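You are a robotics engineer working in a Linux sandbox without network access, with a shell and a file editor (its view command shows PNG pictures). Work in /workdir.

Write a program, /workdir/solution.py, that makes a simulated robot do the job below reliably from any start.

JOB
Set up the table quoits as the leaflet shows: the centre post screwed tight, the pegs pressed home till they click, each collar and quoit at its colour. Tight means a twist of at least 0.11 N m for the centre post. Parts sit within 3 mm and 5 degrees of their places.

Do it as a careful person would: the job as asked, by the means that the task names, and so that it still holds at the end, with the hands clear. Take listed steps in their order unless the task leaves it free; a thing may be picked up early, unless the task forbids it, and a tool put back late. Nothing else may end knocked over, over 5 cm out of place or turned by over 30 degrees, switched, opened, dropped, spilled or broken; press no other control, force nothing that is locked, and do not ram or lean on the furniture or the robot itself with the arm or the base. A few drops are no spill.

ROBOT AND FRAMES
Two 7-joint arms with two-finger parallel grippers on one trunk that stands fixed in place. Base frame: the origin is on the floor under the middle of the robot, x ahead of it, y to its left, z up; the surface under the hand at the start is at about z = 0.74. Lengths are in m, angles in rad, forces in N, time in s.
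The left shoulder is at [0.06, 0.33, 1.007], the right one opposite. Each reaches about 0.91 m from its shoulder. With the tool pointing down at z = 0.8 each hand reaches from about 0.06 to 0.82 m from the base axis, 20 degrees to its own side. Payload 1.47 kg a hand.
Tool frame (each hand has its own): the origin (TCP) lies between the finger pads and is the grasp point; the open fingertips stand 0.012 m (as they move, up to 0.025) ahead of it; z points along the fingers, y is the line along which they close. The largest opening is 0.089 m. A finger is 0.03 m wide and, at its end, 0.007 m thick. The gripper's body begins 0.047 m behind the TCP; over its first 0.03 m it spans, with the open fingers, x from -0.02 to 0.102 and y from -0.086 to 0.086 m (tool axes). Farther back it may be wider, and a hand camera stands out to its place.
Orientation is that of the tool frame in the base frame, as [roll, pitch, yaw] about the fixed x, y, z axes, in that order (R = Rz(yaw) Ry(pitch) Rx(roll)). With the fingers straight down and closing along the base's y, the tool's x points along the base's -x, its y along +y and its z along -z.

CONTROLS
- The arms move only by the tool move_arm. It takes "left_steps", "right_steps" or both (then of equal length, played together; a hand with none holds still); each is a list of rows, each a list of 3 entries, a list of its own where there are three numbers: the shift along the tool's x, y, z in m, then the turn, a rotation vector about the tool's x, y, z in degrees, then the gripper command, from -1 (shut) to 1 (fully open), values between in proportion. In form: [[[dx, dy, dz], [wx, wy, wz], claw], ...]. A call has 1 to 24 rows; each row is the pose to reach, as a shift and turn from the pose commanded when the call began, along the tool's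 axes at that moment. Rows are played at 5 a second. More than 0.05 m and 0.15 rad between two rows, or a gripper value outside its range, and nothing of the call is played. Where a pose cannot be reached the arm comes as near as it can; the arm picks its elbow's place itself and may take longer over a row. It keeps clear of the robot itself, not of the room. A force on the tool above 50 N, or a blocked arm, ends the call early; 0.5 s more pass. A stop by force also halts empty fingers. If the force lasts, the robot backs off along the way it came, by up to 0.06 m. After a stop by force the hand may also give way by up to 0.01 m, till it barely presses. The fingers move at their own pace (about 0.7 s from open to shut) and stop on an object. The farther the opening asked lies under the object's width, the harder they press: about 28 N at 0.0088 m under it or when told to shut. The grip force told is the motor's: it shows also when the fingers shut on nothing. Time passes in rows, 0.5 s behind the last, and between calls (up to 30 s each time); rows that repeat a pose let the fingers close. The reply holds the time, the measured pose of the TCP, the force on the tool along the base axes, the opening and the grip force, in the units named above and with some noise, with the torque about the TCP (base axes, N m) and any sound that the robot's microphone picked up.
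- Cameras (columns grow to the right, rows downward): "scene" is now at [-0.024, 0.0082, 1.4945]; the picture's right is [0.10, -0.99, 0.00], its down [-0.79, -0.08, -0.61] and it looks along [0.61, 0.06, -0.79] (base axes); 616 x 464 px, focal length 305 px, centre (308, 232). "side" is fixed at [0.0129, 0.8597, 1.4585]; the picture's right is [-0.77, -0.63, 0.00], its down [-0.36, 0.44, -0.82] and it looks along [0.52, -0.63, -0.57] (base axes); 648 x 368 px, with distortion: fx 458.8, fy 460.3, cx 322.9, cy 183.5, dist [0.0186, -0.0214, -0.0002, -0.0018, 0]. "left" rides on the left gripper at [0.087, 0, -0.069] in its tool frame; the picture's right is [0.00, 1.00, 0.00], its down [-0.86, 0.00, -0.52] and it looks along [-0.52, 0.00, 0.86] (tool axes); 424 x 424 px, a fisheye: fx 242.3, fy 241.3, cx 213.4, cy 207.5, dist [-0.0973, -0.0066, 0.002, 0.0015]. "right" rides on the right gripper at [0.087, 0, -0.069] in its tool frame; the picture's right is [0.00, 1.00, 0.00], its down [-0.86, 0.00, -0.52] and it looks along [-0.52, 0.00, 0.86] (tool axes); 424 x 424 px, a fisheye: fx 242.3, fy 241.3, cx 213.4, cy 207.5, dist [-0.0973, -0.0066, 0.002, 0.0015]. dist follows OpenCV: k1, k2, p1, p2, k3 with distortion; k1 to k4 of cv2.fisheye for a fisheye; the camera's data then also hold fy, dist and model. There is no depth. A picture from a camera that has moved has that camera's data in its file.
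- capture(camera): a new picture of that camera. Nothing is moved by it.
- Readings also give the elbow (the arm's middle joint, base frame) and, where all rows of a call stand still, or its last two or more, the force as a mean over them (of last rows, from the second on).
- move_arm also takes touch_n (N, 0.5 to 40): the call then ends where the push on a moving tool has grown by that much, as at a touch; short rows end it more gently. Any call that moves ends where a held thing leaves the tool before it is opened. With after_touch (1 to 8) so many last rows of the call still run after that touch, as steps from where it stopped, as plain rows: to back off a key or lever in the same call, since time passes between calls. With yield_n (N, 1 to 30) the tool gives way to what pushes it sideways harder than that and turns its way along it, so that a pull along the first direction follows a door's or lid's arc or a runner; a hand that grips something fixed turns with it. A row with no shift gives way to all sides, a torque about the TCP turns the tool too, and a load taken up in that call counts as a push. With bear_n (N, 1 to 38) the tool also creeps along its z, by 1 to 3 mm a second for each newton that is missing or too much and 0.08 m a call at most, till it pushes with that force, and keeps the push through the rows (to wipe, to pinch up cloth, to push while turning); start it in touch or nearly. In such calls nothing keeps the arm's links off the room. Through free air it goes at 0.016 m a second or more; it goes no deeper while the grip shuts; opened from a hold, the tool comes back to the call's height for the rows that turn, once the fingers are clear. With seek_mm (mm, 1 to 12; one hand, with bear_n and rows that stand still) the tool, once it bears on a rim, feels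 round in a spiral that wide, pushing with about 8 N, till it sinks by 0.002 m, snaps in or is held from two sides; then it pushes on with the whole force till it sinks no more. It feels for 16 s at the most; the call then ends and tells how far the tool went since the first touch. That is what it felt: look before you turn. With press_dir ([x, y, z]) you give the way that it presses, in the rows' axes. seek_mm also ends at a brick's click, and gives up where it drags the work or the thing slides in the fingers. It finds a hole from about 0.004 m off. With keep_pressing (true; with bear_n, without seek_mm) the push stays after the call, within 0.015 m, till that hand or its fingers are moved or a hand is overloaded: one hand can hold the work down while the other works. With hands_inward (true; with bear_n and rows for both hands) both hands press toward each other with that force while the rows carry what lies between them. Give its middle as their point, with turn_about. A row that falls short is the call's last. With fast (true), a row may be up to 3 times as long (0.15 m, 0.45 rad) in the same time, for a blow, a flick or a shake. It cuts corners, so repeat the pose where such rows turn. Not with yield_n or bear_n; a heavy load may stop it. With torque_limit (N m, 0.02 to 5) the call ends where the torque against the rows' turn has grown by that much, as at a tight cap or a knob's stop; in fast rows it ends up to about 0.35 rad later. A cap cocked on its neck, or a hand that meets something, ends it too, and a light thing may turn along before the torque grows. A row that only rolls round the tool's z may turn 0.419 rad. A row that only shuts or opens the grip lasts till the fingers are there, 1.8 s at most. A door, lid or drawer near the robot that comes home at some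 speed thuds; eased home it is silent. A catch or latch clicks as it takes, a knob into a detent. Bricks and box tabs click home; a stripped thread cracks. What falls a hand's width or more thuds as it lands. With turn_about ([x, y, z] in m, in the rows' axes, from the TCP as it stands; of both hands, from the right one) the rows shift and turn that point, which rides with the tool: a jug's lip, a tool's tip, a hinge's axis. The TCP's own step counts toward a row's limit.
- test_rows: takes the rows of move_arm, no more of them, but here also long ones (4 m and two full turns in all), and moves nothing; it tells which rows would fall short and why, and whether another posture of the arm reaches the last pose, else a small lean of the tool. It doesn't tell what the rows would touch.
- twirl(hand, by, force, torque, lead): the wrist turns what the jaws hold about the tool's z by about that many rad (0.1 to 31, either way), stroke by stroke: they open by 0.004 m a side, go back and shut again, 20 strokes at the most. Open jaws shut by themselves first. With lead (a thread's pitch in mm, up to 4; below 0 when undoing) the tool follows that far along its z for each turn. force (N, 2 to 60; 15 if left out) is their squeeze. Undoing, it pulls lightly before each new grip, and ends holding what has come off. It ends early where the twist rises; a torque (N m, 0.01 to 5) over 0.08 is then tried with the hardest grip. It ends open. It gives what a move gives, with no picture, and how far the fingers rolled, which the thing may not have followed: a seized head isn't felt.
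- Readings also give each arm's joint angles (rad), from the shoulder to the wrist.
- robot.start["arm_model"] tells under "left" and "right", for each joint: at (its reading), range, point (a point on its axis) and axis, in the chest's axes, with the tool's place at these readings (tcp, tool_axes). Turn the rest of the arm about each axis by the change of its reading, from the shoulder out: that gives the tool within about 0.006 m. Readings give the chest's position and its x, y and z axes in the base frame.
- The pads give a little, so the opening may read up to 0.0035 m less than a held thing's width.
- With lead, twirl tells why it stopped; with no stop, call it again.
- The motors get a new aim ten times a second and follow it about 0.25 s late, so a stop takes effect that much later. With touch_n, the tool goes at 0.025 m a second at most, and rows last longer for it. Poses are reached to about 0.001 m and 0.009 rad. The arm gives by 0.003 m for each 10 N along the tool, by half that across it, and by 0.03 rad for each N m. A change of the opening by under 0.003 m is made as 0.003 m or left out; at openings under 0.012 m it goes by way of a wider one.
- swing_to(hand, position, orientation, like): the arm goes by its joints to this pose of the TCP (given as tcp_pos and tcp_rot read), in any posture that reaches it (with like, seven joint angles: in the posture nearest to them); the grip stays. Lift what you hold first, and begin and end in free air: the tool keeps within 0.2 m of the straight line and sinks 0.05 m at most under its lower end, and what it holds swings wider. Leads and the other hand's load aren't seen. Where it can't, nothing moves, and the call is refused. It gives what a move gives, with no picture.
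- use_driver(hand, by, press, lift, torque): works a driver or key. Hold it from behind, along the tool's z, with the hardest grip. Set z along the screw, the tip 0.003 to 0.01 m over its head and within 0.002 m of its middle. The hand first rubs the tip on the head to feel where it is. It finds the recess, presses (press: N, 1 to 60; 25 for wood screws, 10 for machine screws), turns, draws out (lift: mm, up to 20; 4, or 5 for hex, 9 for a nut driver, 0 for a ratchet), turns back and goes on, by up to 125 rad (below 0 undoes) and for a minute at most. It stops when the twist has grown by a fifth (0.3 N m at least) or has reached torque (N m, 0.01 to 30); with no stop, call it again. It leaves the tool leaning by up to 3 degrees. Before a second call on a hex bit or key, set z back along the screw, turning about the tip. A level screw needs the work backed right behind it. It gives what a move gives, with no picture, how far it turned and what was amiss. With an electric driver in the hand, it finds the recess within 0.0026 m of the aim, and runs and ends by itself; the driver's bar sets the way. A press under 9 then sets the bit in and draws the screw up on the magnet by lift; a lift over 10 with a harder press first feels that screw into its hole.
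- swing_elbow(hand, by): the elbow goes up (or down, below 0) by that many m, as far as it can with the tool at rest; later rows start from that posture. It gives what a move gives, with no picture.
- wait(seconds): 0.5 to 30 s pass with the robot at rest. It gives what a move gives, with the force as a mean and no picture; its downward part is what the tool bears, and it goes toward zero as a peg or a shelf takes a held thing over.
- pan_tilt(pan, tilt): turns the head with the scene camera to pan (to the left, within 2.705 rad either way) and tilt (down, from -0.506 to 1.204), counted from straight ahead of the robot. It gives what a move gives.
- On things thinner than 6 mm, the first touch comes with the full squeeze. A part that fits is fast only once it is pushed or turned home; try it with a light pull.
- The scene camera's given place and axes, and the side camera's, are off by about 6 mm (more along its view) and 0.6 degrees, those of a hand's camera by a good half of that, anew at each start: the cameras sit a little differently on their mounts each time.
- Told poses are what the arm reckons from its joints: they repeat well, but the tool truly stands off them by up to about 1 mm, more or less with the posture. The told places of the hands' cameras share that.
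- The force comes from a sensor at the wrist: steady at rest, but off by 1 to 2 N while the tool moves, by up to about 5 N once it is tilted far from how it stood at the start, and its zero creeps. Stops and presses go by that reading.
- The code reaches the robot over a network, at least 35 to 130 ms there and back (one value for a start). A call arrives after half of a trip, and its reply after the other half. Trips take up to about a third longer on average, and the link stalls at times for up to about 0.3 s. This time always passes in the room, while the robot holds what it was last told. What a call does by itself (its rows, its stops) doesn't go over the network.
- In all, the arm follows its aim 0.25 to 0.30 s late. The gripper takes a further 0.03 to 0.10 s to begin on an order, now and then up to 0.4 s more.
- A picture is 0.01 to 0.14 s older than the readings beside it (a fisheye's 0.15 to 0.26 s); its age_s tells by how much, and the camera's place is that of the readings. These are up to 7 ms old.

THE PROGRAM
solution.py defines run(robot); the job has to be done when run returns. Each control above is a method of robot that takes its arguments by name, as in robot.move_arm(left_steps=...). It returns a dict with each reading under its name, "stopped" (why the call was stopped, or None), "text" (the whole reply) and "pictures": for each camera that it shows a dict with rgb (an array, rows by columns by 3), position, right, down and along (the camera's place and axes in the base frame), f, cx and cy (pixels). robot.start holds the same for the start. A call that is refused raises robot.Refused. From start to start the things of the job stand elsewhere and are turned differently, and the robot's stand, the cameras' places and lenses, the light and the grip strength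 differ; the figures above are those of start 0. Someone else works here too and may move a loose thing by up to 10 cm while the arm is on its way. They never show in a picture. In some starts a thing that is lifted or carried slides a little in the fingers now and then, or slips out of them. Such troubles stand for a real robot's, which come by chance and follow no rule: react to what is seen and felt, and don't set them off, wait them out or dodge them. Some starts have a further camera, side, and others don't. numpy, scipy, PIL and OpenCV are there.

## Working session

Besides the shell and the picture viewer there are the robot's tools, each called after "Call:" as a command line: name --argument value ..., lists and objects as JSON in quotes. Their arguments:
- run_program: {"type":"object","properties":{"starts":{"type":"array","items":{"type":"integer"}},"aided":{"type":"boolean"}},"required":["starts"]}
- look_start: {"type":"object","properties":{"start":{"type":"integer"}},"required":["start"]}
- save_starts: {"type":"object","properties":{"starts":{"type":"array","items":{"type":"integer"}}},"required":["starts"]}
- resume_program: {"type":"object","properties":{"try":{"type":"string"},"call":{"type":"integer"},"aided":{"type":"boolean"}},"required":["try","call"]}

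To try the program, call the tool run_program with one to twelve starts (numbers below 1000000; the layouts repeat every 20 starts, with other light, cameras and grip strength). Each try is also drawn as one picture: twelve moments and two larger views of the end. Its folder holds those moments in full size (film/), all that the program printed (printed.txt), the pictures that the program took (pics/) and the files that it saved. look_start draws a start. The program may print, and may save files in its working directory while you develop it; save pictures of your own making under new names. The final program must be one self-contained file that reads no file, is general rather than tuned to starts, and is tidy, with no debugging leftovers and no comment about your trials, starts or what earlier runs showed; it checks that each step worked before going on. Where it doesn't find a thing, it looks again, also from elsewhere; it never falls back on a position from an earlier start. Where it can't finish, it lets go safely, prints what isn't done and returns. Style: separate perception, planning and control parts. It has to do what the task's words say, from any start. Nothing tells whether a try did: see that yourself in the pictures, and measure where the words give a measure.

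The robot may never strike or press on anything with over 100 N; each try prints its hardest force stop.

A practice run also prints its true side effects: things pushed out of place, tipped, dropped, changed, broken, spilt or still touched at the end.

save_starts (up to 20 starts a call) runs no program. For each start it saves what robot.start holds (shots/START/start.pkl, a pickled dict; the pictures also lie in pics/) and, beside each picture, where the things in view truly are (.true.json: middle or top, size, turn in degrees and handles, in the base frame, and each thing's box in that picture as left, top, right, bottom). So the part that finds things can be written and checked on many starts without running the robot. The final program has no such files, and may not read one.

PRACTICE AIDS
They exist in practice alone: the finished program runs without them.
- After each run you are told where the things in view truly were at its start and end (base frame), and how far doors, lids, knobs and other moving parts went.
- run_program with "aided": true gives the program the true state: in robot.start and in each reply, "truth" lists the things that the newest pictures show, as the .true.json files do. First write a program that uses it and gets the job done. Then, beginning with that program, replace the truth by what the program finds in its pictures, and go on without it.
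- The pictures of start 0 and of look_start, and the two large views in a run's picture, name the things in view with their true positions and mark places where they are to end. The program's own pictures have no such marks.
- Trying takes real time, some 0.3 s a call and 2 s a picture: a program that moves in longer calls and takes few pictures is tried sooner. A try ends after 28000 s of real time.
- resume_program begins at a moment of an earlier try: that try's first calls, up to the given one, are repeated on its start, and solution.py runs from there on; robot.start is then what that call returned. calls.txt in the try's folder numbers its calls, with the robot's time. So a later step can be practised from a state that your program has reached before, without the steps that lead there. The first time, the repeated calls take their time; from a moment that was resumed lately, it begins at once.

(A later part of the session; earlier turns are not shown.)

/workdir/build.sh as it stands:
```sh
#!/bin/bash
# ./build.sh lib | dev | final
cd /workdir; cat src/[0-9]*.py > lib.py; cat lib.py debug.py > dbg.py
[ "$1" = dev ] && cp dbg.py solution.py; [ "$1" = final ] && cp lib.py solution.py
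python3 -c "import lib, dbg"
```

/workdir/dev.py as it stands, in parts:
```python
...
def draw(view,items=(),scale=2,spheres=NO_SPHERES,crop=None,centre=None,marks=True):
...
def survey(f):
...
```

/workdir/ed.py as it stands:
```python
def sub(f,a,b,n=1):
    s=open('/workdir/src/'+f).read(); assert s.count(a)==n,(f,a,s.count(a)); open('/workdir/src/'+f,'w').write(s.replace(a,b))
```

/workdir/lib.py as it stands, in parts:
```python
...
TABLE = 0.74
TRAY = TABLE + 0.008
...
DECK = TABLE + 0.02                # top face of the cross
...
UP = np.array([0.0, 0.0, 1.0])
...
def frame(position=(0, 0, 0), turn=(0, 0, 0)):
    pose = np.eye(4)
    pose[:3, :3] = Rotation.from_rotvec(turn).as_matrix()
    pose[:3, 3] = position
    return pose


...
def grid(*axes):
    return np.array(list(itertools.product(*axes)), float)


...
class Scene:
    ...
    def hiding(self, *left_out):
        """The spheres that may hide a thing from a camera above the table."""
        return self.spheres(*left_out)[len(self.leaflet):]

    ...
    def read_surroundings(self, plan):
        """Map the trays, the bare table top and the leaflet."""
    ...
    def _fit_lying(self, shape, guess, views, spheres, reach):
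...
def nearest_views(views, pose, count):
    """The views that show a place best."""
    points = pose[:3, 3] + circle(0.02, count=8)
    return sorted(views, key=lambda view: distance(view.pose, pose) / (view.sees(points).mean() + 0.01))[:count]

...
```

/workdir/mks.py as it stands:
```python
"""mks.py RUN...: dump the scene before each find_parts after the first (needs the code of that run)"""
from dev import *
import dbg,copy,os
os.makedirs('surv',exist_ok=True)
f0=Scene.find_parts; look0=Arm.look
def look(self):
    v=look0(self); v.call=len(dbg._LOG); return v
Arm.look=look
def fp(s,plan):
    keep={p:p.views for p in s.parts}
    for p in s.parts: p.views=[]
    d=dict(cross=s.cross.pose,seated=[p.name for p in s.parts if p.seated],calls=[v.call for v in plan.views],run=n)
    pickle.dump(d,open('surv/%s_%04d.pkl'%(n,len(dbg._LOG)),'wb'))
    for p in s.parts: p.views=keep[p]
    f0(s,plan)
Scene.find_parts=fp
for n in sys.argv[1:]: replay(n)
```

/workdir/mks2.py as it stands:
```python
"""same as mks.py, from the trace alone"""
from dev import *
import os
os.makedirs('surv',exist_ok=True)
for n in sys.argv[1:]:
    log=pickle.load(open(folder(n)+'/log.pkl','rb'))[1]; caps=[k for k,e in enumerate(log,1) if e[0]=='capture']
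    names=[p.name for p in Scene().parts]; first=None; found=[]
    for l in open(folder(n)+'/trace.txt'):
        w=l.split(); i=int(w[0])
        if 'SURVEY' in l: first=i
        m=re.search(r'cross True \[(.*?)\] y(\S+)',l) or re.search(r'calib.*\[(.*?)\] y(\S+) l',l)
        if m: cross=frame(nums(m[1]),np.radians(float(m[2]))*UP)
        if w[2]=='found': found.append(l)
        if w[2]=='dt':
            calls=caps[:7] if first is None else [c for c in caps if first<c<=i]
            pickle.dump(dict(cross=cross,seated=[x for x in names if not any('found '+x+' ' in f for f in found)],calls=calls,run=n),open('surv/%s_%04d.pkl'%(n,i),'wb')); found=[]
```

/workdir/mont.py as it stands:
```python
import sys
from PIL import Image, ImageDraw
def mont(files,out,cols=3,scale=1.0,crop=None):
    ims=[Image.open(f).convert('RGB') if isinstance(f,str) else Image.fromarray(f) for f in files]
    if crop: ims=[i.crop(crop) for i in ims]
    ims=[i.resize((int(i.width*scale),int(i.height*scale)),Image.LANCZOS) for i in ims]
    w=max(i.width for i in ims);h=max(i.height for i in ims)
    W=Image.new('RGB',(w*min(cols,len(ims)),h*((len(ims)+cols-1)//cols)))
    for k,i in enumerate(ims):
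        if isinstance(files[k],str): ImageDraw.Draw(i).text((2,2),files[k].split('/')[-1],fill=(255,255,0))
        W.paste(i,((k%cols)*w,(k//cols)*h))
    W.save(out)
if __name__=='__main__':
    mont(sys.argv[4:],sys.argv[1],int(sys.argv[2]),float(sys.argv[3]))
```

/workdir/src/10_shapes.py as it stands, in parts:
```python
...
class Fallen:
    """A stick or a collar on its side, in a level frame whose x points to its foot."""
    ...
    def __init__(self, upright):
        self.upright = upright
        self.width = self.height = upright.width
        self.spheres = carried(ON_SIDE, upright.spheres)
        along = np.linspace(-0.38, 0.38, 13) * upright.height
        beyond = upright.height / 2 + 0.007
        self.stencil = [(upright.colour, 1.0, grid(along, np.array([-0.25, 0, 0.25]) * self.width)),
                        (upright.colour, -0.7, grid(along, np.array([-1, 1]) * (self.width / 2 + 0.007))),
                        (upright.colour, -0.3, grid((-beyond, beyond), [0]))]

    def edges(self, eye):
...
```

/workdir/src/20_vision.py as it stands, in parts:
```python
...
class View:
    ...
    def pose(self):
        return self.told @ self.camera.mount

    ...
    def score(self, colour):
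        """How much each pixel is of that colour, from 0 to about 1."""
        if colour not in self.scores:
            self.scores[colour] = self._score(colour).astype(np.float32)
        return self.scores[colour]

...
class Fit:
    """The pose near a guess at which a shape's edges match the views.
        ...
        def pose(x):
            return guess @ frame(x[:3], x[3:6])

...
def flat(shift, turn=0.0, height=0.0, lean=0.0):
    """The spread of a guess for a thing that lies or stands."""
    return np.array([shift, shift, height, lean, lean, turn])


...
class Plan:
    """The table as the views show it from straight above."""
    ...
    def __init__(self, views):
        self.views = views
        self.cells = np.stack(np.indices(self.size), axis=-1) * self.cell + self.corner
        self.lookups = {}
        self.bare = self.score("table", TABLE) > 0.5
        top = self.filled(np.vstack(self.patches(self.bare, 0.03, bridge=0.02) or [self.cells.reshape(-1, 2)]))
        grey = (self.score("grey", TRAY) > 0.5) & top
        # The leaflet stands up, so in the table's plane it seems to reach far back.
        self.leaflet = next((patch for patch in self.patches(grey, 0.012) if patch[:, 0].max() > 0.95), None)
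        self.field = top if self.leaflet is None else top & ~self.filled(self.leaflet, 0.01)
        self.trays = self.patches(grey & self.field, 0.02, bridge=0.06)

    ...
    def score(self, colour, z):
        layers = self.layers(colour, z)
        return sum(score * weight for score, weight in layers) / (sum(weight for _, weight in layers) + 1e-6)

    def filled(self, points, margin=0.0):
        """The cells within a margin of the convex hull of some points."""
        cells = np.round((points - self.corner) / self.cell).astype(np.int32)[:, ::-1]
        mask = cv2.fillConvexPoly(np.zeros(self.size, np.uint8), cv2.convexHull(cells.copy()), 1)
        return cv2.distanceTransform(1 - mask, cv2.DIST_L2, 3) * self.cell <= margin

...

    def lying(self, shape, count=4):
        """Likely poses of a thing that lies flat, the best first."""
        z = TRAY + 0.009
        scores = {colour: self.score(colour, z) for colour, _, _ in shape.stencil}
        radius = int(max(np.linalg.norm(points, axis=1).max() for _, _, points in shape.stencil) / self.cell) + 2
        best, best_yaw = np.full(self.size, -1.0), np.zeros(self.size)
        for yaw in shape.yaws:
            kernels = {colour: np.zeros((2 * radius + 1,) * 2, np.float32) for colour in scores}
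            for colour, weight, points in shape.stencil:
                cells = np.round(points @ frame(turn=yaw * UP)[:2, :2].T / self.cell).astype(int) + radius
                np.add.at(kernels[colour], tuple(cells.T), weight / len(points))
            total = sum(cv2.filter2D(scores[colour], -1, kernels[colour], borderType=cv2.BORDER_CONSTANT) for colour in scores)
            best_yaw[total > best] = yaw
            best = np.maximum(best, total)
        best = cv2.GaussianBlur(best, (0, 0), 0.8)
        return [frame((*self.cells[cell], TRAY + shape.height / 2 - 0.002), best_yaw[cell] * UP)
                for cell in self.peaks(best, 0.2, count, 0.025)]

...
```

```bash
cd /workdir && ./build.sh dev; python3 - <<'E'
import re
s=open('mks2.py').read()
s=s.replace("seated=[x for x in names if not any('found '+x+' ' in f for f in found)]","seated=[x for x in names if found and not any('found '+x+' ' in f for f in found)]")
open('mks2.py','w').write(s)
E
python3 mks2.py 023_48 023_49 023_50 023_51 023_52; cat > /tmp/c.py <<'E'
import sys; sys.path.insert(0,'/workdir')
from dev import *
ims=[]
for n in range(48,53):
    fs=sorted(glob.glob('surv/023_%d*'%n))
    for f in (fs[3],fs[5]):
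        S,vs,T,_=survey(f[5:-4]); ims.append(draw(vs[4],scale=1.5,marks=False)[0:420,60:580])
        print(f[5:-4],[(t['name'][:7],np.round(np.array(t['centre'])*1000).astype(int).tolist(),t['tilt']) for t in T if t['name'] in('peg','centre post') or 'collar' in t['name'] and t['tilt']>3])
mont(ims,'pics/m.png',3,1)
E
python3 /tmp/c.py
```

```text
023_48_0145 []
023_48_0216 [('blue co', [635, 573, 746], 180), ('centre ', [618, 303, 790], 0), ('peg', [677, 614, 747], 90), ('peg', [620, 414, 800], 0), ('peg', [552, 347, 755], 90)]
023_49_0145 [('blue co', [514, 410, 754], 180), ('centre ', [677, 175, 749], 90), ('peg', [634, 457, 788], 0), ('peg', [637, 407, 788], 0), ('peg', [596, 364, 762], 103)]
023_49_0212 [('blue co', [509, 412, 754], 180), ('centre ', [677, 175, 749], 90), ('peg', [545, 396, 755], 90), ('peg', [637, 407, 788], 0), ('peg', [596, 360, 762], 103)]
023_50_0144 [('blue co', [798, 624, 746], 180), ('centre ', [746, 339, 790], 0), ('peg', [720, 542, 788], 0), ('peg', [726, 492, 788], 0), ('peg', [775, 417, 764], 97)]
023_50_0215 [('blue co', [798, 624, 746], 180), ('centre ', [746, 339, 790], 0), ('peg', [720, 541, 788], 0), ('peg', [776, 467, 756], 108), ('peg', [775, 417, 764], 97)]
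023_51_0145 [('centre ', [701, 245, 782], 0), ('peg', [714, 509, 788], 0), ('peg', [715, 459, 788], 0), ('peg', [800, 212, 747], 90)]
023_51_0216 [('centre ', [701, 245, 782], 0), ('peg', [638, 408, 755], 90), ('peg', [786, 353, 750], 96), ('peg', [800, 212, 747], 90)]
023_52_0145 [('centre ', [635, 301, 782], 0), ('peg', [645, 565, 788], 0), ('peg', [645, 515, 788], 0), ('peg', [645, 378, 755], 90)]
023_52_0216 [('centre ', [635, 301, 782], 0), ('peg', [643, 529, 800], 0), ('peg', [547, 428, 755], 90), ('peg', [645, 378, 755], 90)]
```

View /workdir/pics/m.png

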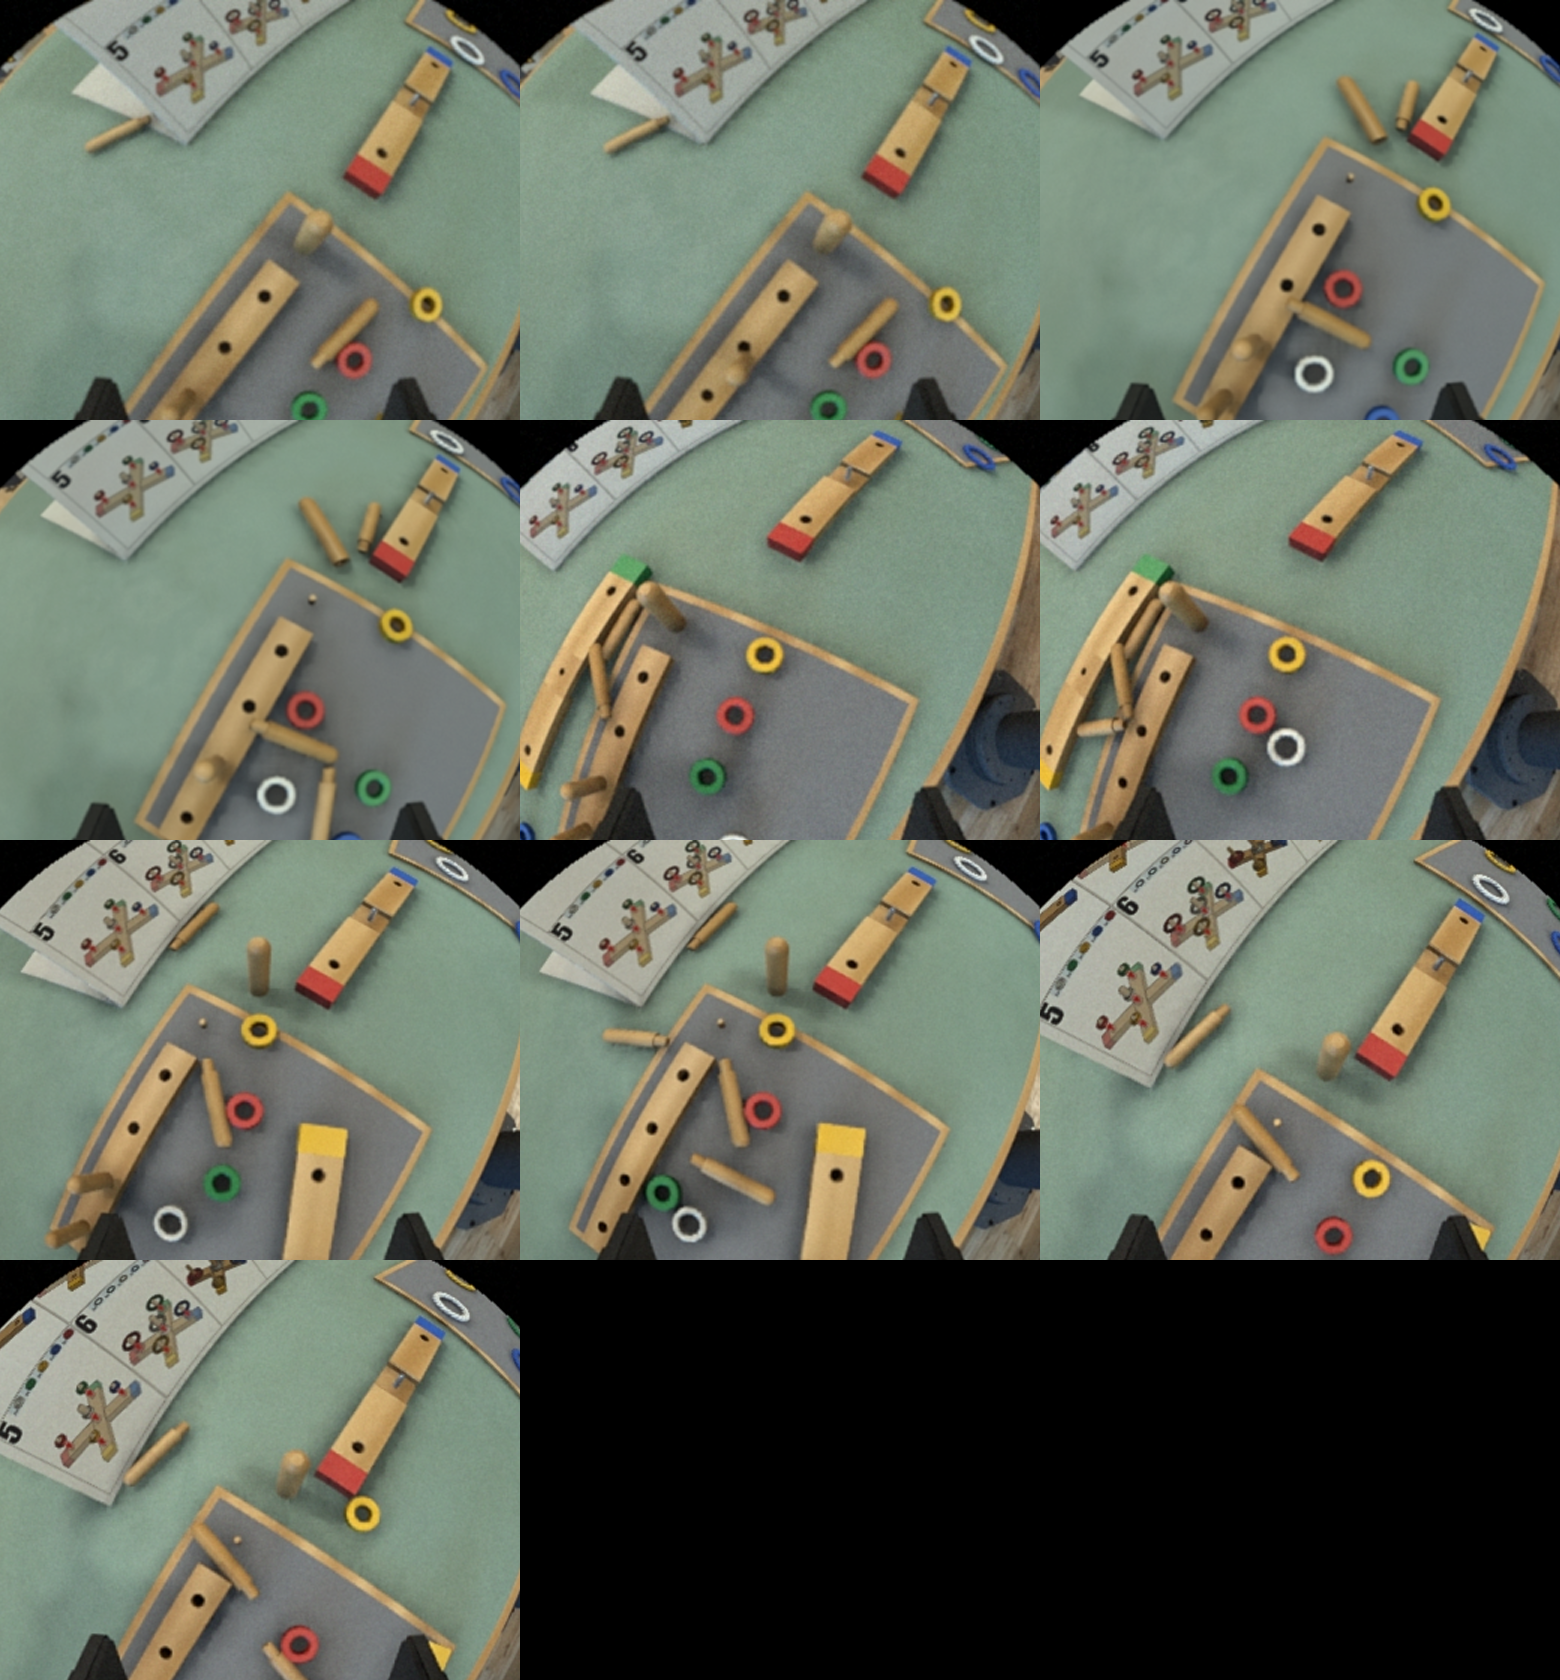

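```bash
cd /workdir && cp -r src old/src_022
python3 - <<'E'
from ed import sub
sub('20_vision.py','''    def lying(self, shape, count=4):
        """Likely poses of a thing that lies flat, the best first."""
        z = TRAY + 0.009
        scores = {colour: self.score(colour, z) for colour, _, _ in shape.stencil}
''','''    def lying(self, shape, count=4, floor=TRAY, before=None):
        """Likely poses of a thing that lies flat, the best first; what an earlier plan shows too counts less."""
        z = floor + 0.009
        colours = {colour for colour, _, _ in shape.stencil}
        scores = {colour: self.score(colour, z) - (0.7 * before.score(colour, z) if before else 0) for colour in colours}
''')
sub('20_vision.py','frame((*self.cells[cell], TRAY + shape.height / 2 - 0.002)','frame((*self.cells[cell], floor + shape.height / 2 - 0.002)')
sub('20_vision.py','self.filled(self.leaflet, 0.01)','self.filled(self.leaflet, 0.003)')
sub('10_shapes.py','''        beyond = upright.height / 2 + 0.007
        self.stencil = [(upright.colour, 1.0, grid(along, np.array([-0.25, 0, 0.25]) * self.width)),
                        (upright.colour, -0.7, grid(along, np.array([-1, 1]) * (self.width / 2 + 0.007))),
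                        (upright.colour, -0.3, grid((-beyond, beyond), [0]))]
''','''        back = grid(along, np.array([-0.25, 0, 0.25]) * self.width)
        flanks = np.array([-1, 1]) * self.width / 2
        ends = np.array([-1, 1]) * (upright.height / 2 + 0.007)
        # Wood on wood shows only as a bright ridge between two shadows.
        self.stencil = [(upright.colour, 0.5, back), (upright.colour, -0.3, grid(along, 1.7 * flanks)),
                        (upright.colour, -0.2, grid(ends, [0])), ("light", 1.0, back), ("light", -1.0, grid(along, 1.2 * flanks))]
''')
E
./build.sh lib; cat > /tmp/d.py <<'E'
import sys; sys.path.insert(0,'/workdir')
from dev import *
fs=['022_44_0101','022_45_0100','022_45_0231','022_45_0359','022_46_0096','022_46_0280','022_46_0341','022_46_0445','022_47_0253','022_47_0316']+[sorted(glob.glob('surv/023_%d*'%n))[k][5:-4] for n in range(48,53) for k in (5,)]
for f in fs:
    S,vs,T,first=survey(f); P=Plan(vs); B=Plan(first); S.read_surroundings(P); out=[]
    part=S.post if f in('022_44_0101','022_45_0100','022_46_0096') else S.pegs[3]
    tr_=[np.array(t['centre']) for t in T if t['name'] in('peg','centre post') and 60<t['tilt']<120]
    t0=time.time()
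    for floor in (TABLE+.002,DECK):
        for k,g in enumerate(P.lying(Fallen(part.shape),6,floor,B)):
            near=nearest_views(vs,g,3)
            fits=[S._fit_lying(Fallen(part.shape),g@frame(turn=y*UP),near,S.hiding(part),9) for y in (0,np.pi)]
            ft=max(fits,key=lambda x:x.match)
            b=Fit(Fallen(part.shape),ft.pose,nearest_views(first,g,3),flat(.002,.02),reach=3)
            d=min([np.linalg.norm(ft.pose[:3,3]-c) for c in tr_]+[1])
            if ft.match>.45 or d<.02: out.append('%s%d(%d,%d,%d) %.2f/%.2f-%.2f%s'%('TD'[floor==DECK],k,*(ft.pose[:3,3]*1e3),ft.match,min(x.match for x in fits),b.match,'*%.0f'%(d*1e3) if d<.02 else ''))
    print(f[4:],len(tr_),'%.0fs'%(time.time()-t0),' '.join(out))
E
python3 /tmp/d.py
```

```text
44_0101 1 6s T0(675,148,749) 0.93/0.86-0.03*1 T1(709,147,749) 0.51/0.51-0.09 T2(541,38,749) 0.98/0.88-0.07 T3(675,148,749) 0.93/0.86-0.03*1 T4(668,67,752) 1.00/0.79-0.03 T5(452,372,745) 0.87/0.85-0.52 D0(545,60,768) 0.65/0.64-0.11 D1(542,38,748) 0.88/0.86-0.05 D2(671,58,748) 0.72/0.53-0.00 D3(453,374,746) 0.87/0.86-0.50 D4(675,148,749) 0.94/0.86-0.03*1 D5(597,-12,749) 1.00/0.98-0.56
45_0100 1 6s T0(718,219,748) 0.92/0.91-0.06*5 T1(591,87,749) 0.99/0.89-0.06 T2(718,219,748) 0.92/0.91-0.06*5 T3(762,218,748) 0.52/0.52-0.09 T4(720,104,748) 0.69/0.61-0.00 T5(723,88,744) 1.00/0.99-0.01 D0(591,88,749) 0.99/0.92-0.06 D1(570,107,764) 0.61/0.61-0.01 D2(568,87,749) 0.81/0.81-0.01 D4(426,473,740) 0.86/0.85-0.86 D5(426,407,739) 0.85/0.84-0.84
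45_0231 0 6s T0(716,25,747) 0.93/0.92-0.01 T1(483,503,754) 0.69/0.66-0.49 T2(588,110,766) 0.61/0.59-0.06 T3(592,86,746) 0.60/0.52-0.09 T4(481,314,746) 0.85/0.81-0.59 T5(716,25,747) 0.93/0.92-0.01 D0(587,87,756) 0.68/0.68-0.10 D1(588,110,766) 0.61/0.54-0.06 D2(568,86,747) 0.76/0.72-0.00 D3(482,514,746) 0.77/0.66-0.55 D4(483,503,754) 0.69/0.67-0.48 D5(559,114,768) 0.54/0.48-0.00
45_0359 1 6s T0(632,449,755) 0.94/0.79-0.14*1 T1(716,25,747) 0.92/0.91-0.01 T2(483,503,754) 0.66/0.64-0.48 T3(591,85,747) 0.76/0.72-0.06 T4(587,108,764) 0.63/0.57-0.05 T5(650,455,755) 0.60/0.51-0.16*19 D0(632,449,755) 0.94/0.79-0.15*1 D1(587,108,764) 0.62/0.51-0.05 D2(585,86,755) 0.69/0.67-0.10 D3(481,513,746) 0.76/0.66-0.55 D4(481,513,746) 0.77/0.65-0.54 D5(558,114,767) 0.51/0.49-0.00
46_0096 1 6s T0(702,226,749) 0.87/0.86-0.00*1 T1(539,79,749) 0.65/0.63-0.05 T2(702,226,749) 0.87/0.85-0.00*1 T3(671,104,748) 0.78/0.73-0.00 T4(702,226,749) 0.87/0.86-0.00*1 T5(669,88,748) 0.90/0.89-0.00 D0(539,79,749) 0.66/0.64-0.05 D1(669,88,748) 0.93/0.92-0.00 D2(519,79,749) 0.64/0.62-0.00 D3(544,108,768) 0.60/0.59-0.08 D4(429,482,749) 0.87/0.87-0.88 D5(554,79,749) 0.59/0.58-0.10
46_0280 0 6s T0(591,42,747) 1.00/1.00-0.48 T1(461,283,748) 0.76/0.69-0.60 T2(592,30,746) 1.00/0.92-0.57 T3(593,81,746) 0.86/0.46-0.48 T4(535,87,760) 0.65/0.64-0.02 T5(673,109,746) 0.65/0.59-0.00 D0(592,23,747) 1.00/1.00-0.53 D1(535,87,761) 0.64/0.64-0.02 D2(591,43,747) 1.00/1.00-0.48 D3(537,109,768) 0.63/0.60-0.04 D4(512,87,761) 0.63/0.55-0.00 D5(592,81,747) 0.86/0.49-0.47
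46_0341 1 6s T0(740,343,747) 0.93/0.90-0.00*2 T1(591,42,747) 1.00/1.00-0.48 T2(740,344,747) 0.94/0.88-0.00*1 T3(591,30,747) 1.00/1.00-0.57 T4(461,283,748) 0.75/0.67-0.59 T5(741,343,747) 0.91/0.86-0.00*2 D0(740,343,747) 0.93/0.90-0.00*2 D1(591,42,747) 1.00/1.00-0.48 D2(591,32,746) 1.00/1.00-0.53 D3(535,86,760) 0.64/0.64-0.03 D4(537,108,768) 0.66/0.56-0.05 D5(512,86,760) 0.60/0.58-0.00
46_0445 0 6s T0(591,43,747) 1.00/1.00-0.48 T1(591,6,746) 0.91/0.88-0.61 T2(593,81,746) 0.94/0.72-0.45 T3(461,283,747) 0.77/0.73-0.60 T4(669,104,747) 0.89/0.78-0.00 T5(524,86,747) 0.84/0.16-0.00 D0(589,38,762) 0.68/0.67-0.53 D1(590,36,747) 1.00/1.00-0.51 D2(538,109,768) 0.66/0.60-0.04 D3(588,0,769) 0.62/0.61-0.43 D4(547,87,760) 0.63/0.62-0.09 D5(591,83,746) 0.85/0.54-0.47
47_0253 0 6s T0(428,265,746) 0.68/0.64-0.43 T1(686,61,735) 0.93/0.93-0.00 T2(430,342,755) 0.59/0.57-0.20 T3(461,495,747) 0.69/0.67-0.49 T4(430,344,755) 0.61/0.61-0.17 T5(661,240,757) 0.88/0.81-0.19 D0(542,64,770) 0.64/0.58-0.03 D1(562,64,769) 0.64/0.63-0.15 D2(461,495,748) 0.69/0.68-0.50 D3(429,365,746) 0.61/0.57-0.12 D4(550,37,746) 0.89/0.88-0.06 D5(661,240,757) 0.88/0.81-0.18
47_0316 0 6s T0(650,216,751) 0.92/0.73-0.17 T1(624,224,750) 0.63/0.54-0.30 T2(428,265,746) 0.69/0.67-0.43 T3(430,321,755) 0.63/0.58-0.22 T4(461,495,748) 0.75/0.67-0.48 T5(429,367,745) 0.61/0.60-0.19 D0(541,64,769) 0.65/0.59-0.03 D1(563,65,769) 0.65/0.65-0.13 D2(461,495,748) 0.73/0.69-0.48 D3(551,37,746) 0.93/0.91-0.07 D4(429,362,745) 0.60/0.60-0.23 D5(695,64,774) 0.47/0.42-0.00
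48_0216 2 6s T0(678,613,747) 0.92/0.86-0.10*2 T1(552,345,755) 0.92/0.83-0.08*1 T2(836,295,747) 0.78/0.75-0.10 T3(545,314,755) 0.53/0.47-0.16 T4(665,603,747) 0.73/0.65-0.11*15 T5(553,362,755) 0.54/0.52-0.13*15 D0(552,345,755) 0.92/0.83-0.08*1 D1(678,613,747) 0.93/0.86-0.10*2 D2(553,362,755) 0.55/0.53-0.13*15 D3(678,613,747) 0.93/0.86-0.10*2 D4(836,295,747) 0.69/0.67-0.06 D5(545,314,755) 0.53/0.47-0.16
49_0212 3 6s T0(544,394,755) 0.98/0.87-0.00*1 T1(641,137,747) 0.92/0.86-0.05 T2(551,380,755) 0.71/0.66-0.00*17 T3(673,176,747) 0.75/0.73-0.02*4 T4(596,358,762) 0.88/0.82-0.19*1 T5(680,172,747) 0.83/0.76-0.00*5 D0(596,358,762) 0.88/0.82-0.20*1 D1(544,394,755) 0.98/0.87-0.00*1 D2(616,362,766) 0.63/0.57-0.25 D3(641,137,747) 0.92/0.87-0.05 D4(551,380,755) 0.72/0.66-0.00*17 D5(540,401,755) 0.77/0.72-0.00*7
50_0215 2 6s T0(782,377,747) 0.71/0.71-0.47 T1(775,466,757) 0.86/0.78-0.27*2 T2(781,378,746) 0.83/0.66-0.53 T3(795,348,747) 0.66/0.63-0.49 T4(789,476,753) 0.81/0.75-0.32*17 T5(780,419,755) 0.65/0.60-0.37*11 D0(766,395,769) 0.83/0.82-0.43 D1(775,418,763) 0.85/0.81-0.35*1 D2(778,469,758) 0.82/0.78-0.33*4 D3(773,355,769) 0.67/0.63-0.43 D4(747,447,762) 0.53/0.49-0.42 D5(733,475,769) 0.55/0.55-0.44
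51_0216 3 6s T0(784,352,752) 0.98/0.96-0.14*3 T1(639,407,755) 0.98/0.87-0.19*1 T2(803,211,746) 0.88/0.82-0.72*3 T3(671,356,755) 0.93/0.84-0.13 T4(695,330,754) 0.52/0.47-0.26 T5(787,352,747) 0.75/0.74-0.13*3 D0(639,407,755) 0.98/0.88-0.19*1 D1(803,211,746) 0.87/0.83-0.71*3 D2(671,356,755) 0.93/0.84-0.13 D3(803,211,746) 0.86/0.72-0.72*4 D4(676,351,755) 0.61/0.50-0.22 D5(803,211,746) 0.87/0.82-0.72*4
52_0216 2 6s T0(750,331,747) 0.94/0.92-0.25 T1(548,427,755) 0.97/0.83-0.14*2 T2(647,377,755) 0.87/0.81-0.14*2 T3(750,331,747) 0.94/0.79-0.26 T4(750,332,747) 0.93/0.92-0.38 T5(548,427,755) 0.97/0.77-0.15*2 D0(750,331,747) 0.93/0.93-0.25 D1(647,377,755) 0.87/0.81-0.14*2 D2(548,427,755) 0.97/0.83-0.14*2 D3(750,331,747) 0.94/0.87-0.35 D4(750,332,747) 0.94/0.92-0.38 D5(638,411,754) 0.47/0.40-0.43
```

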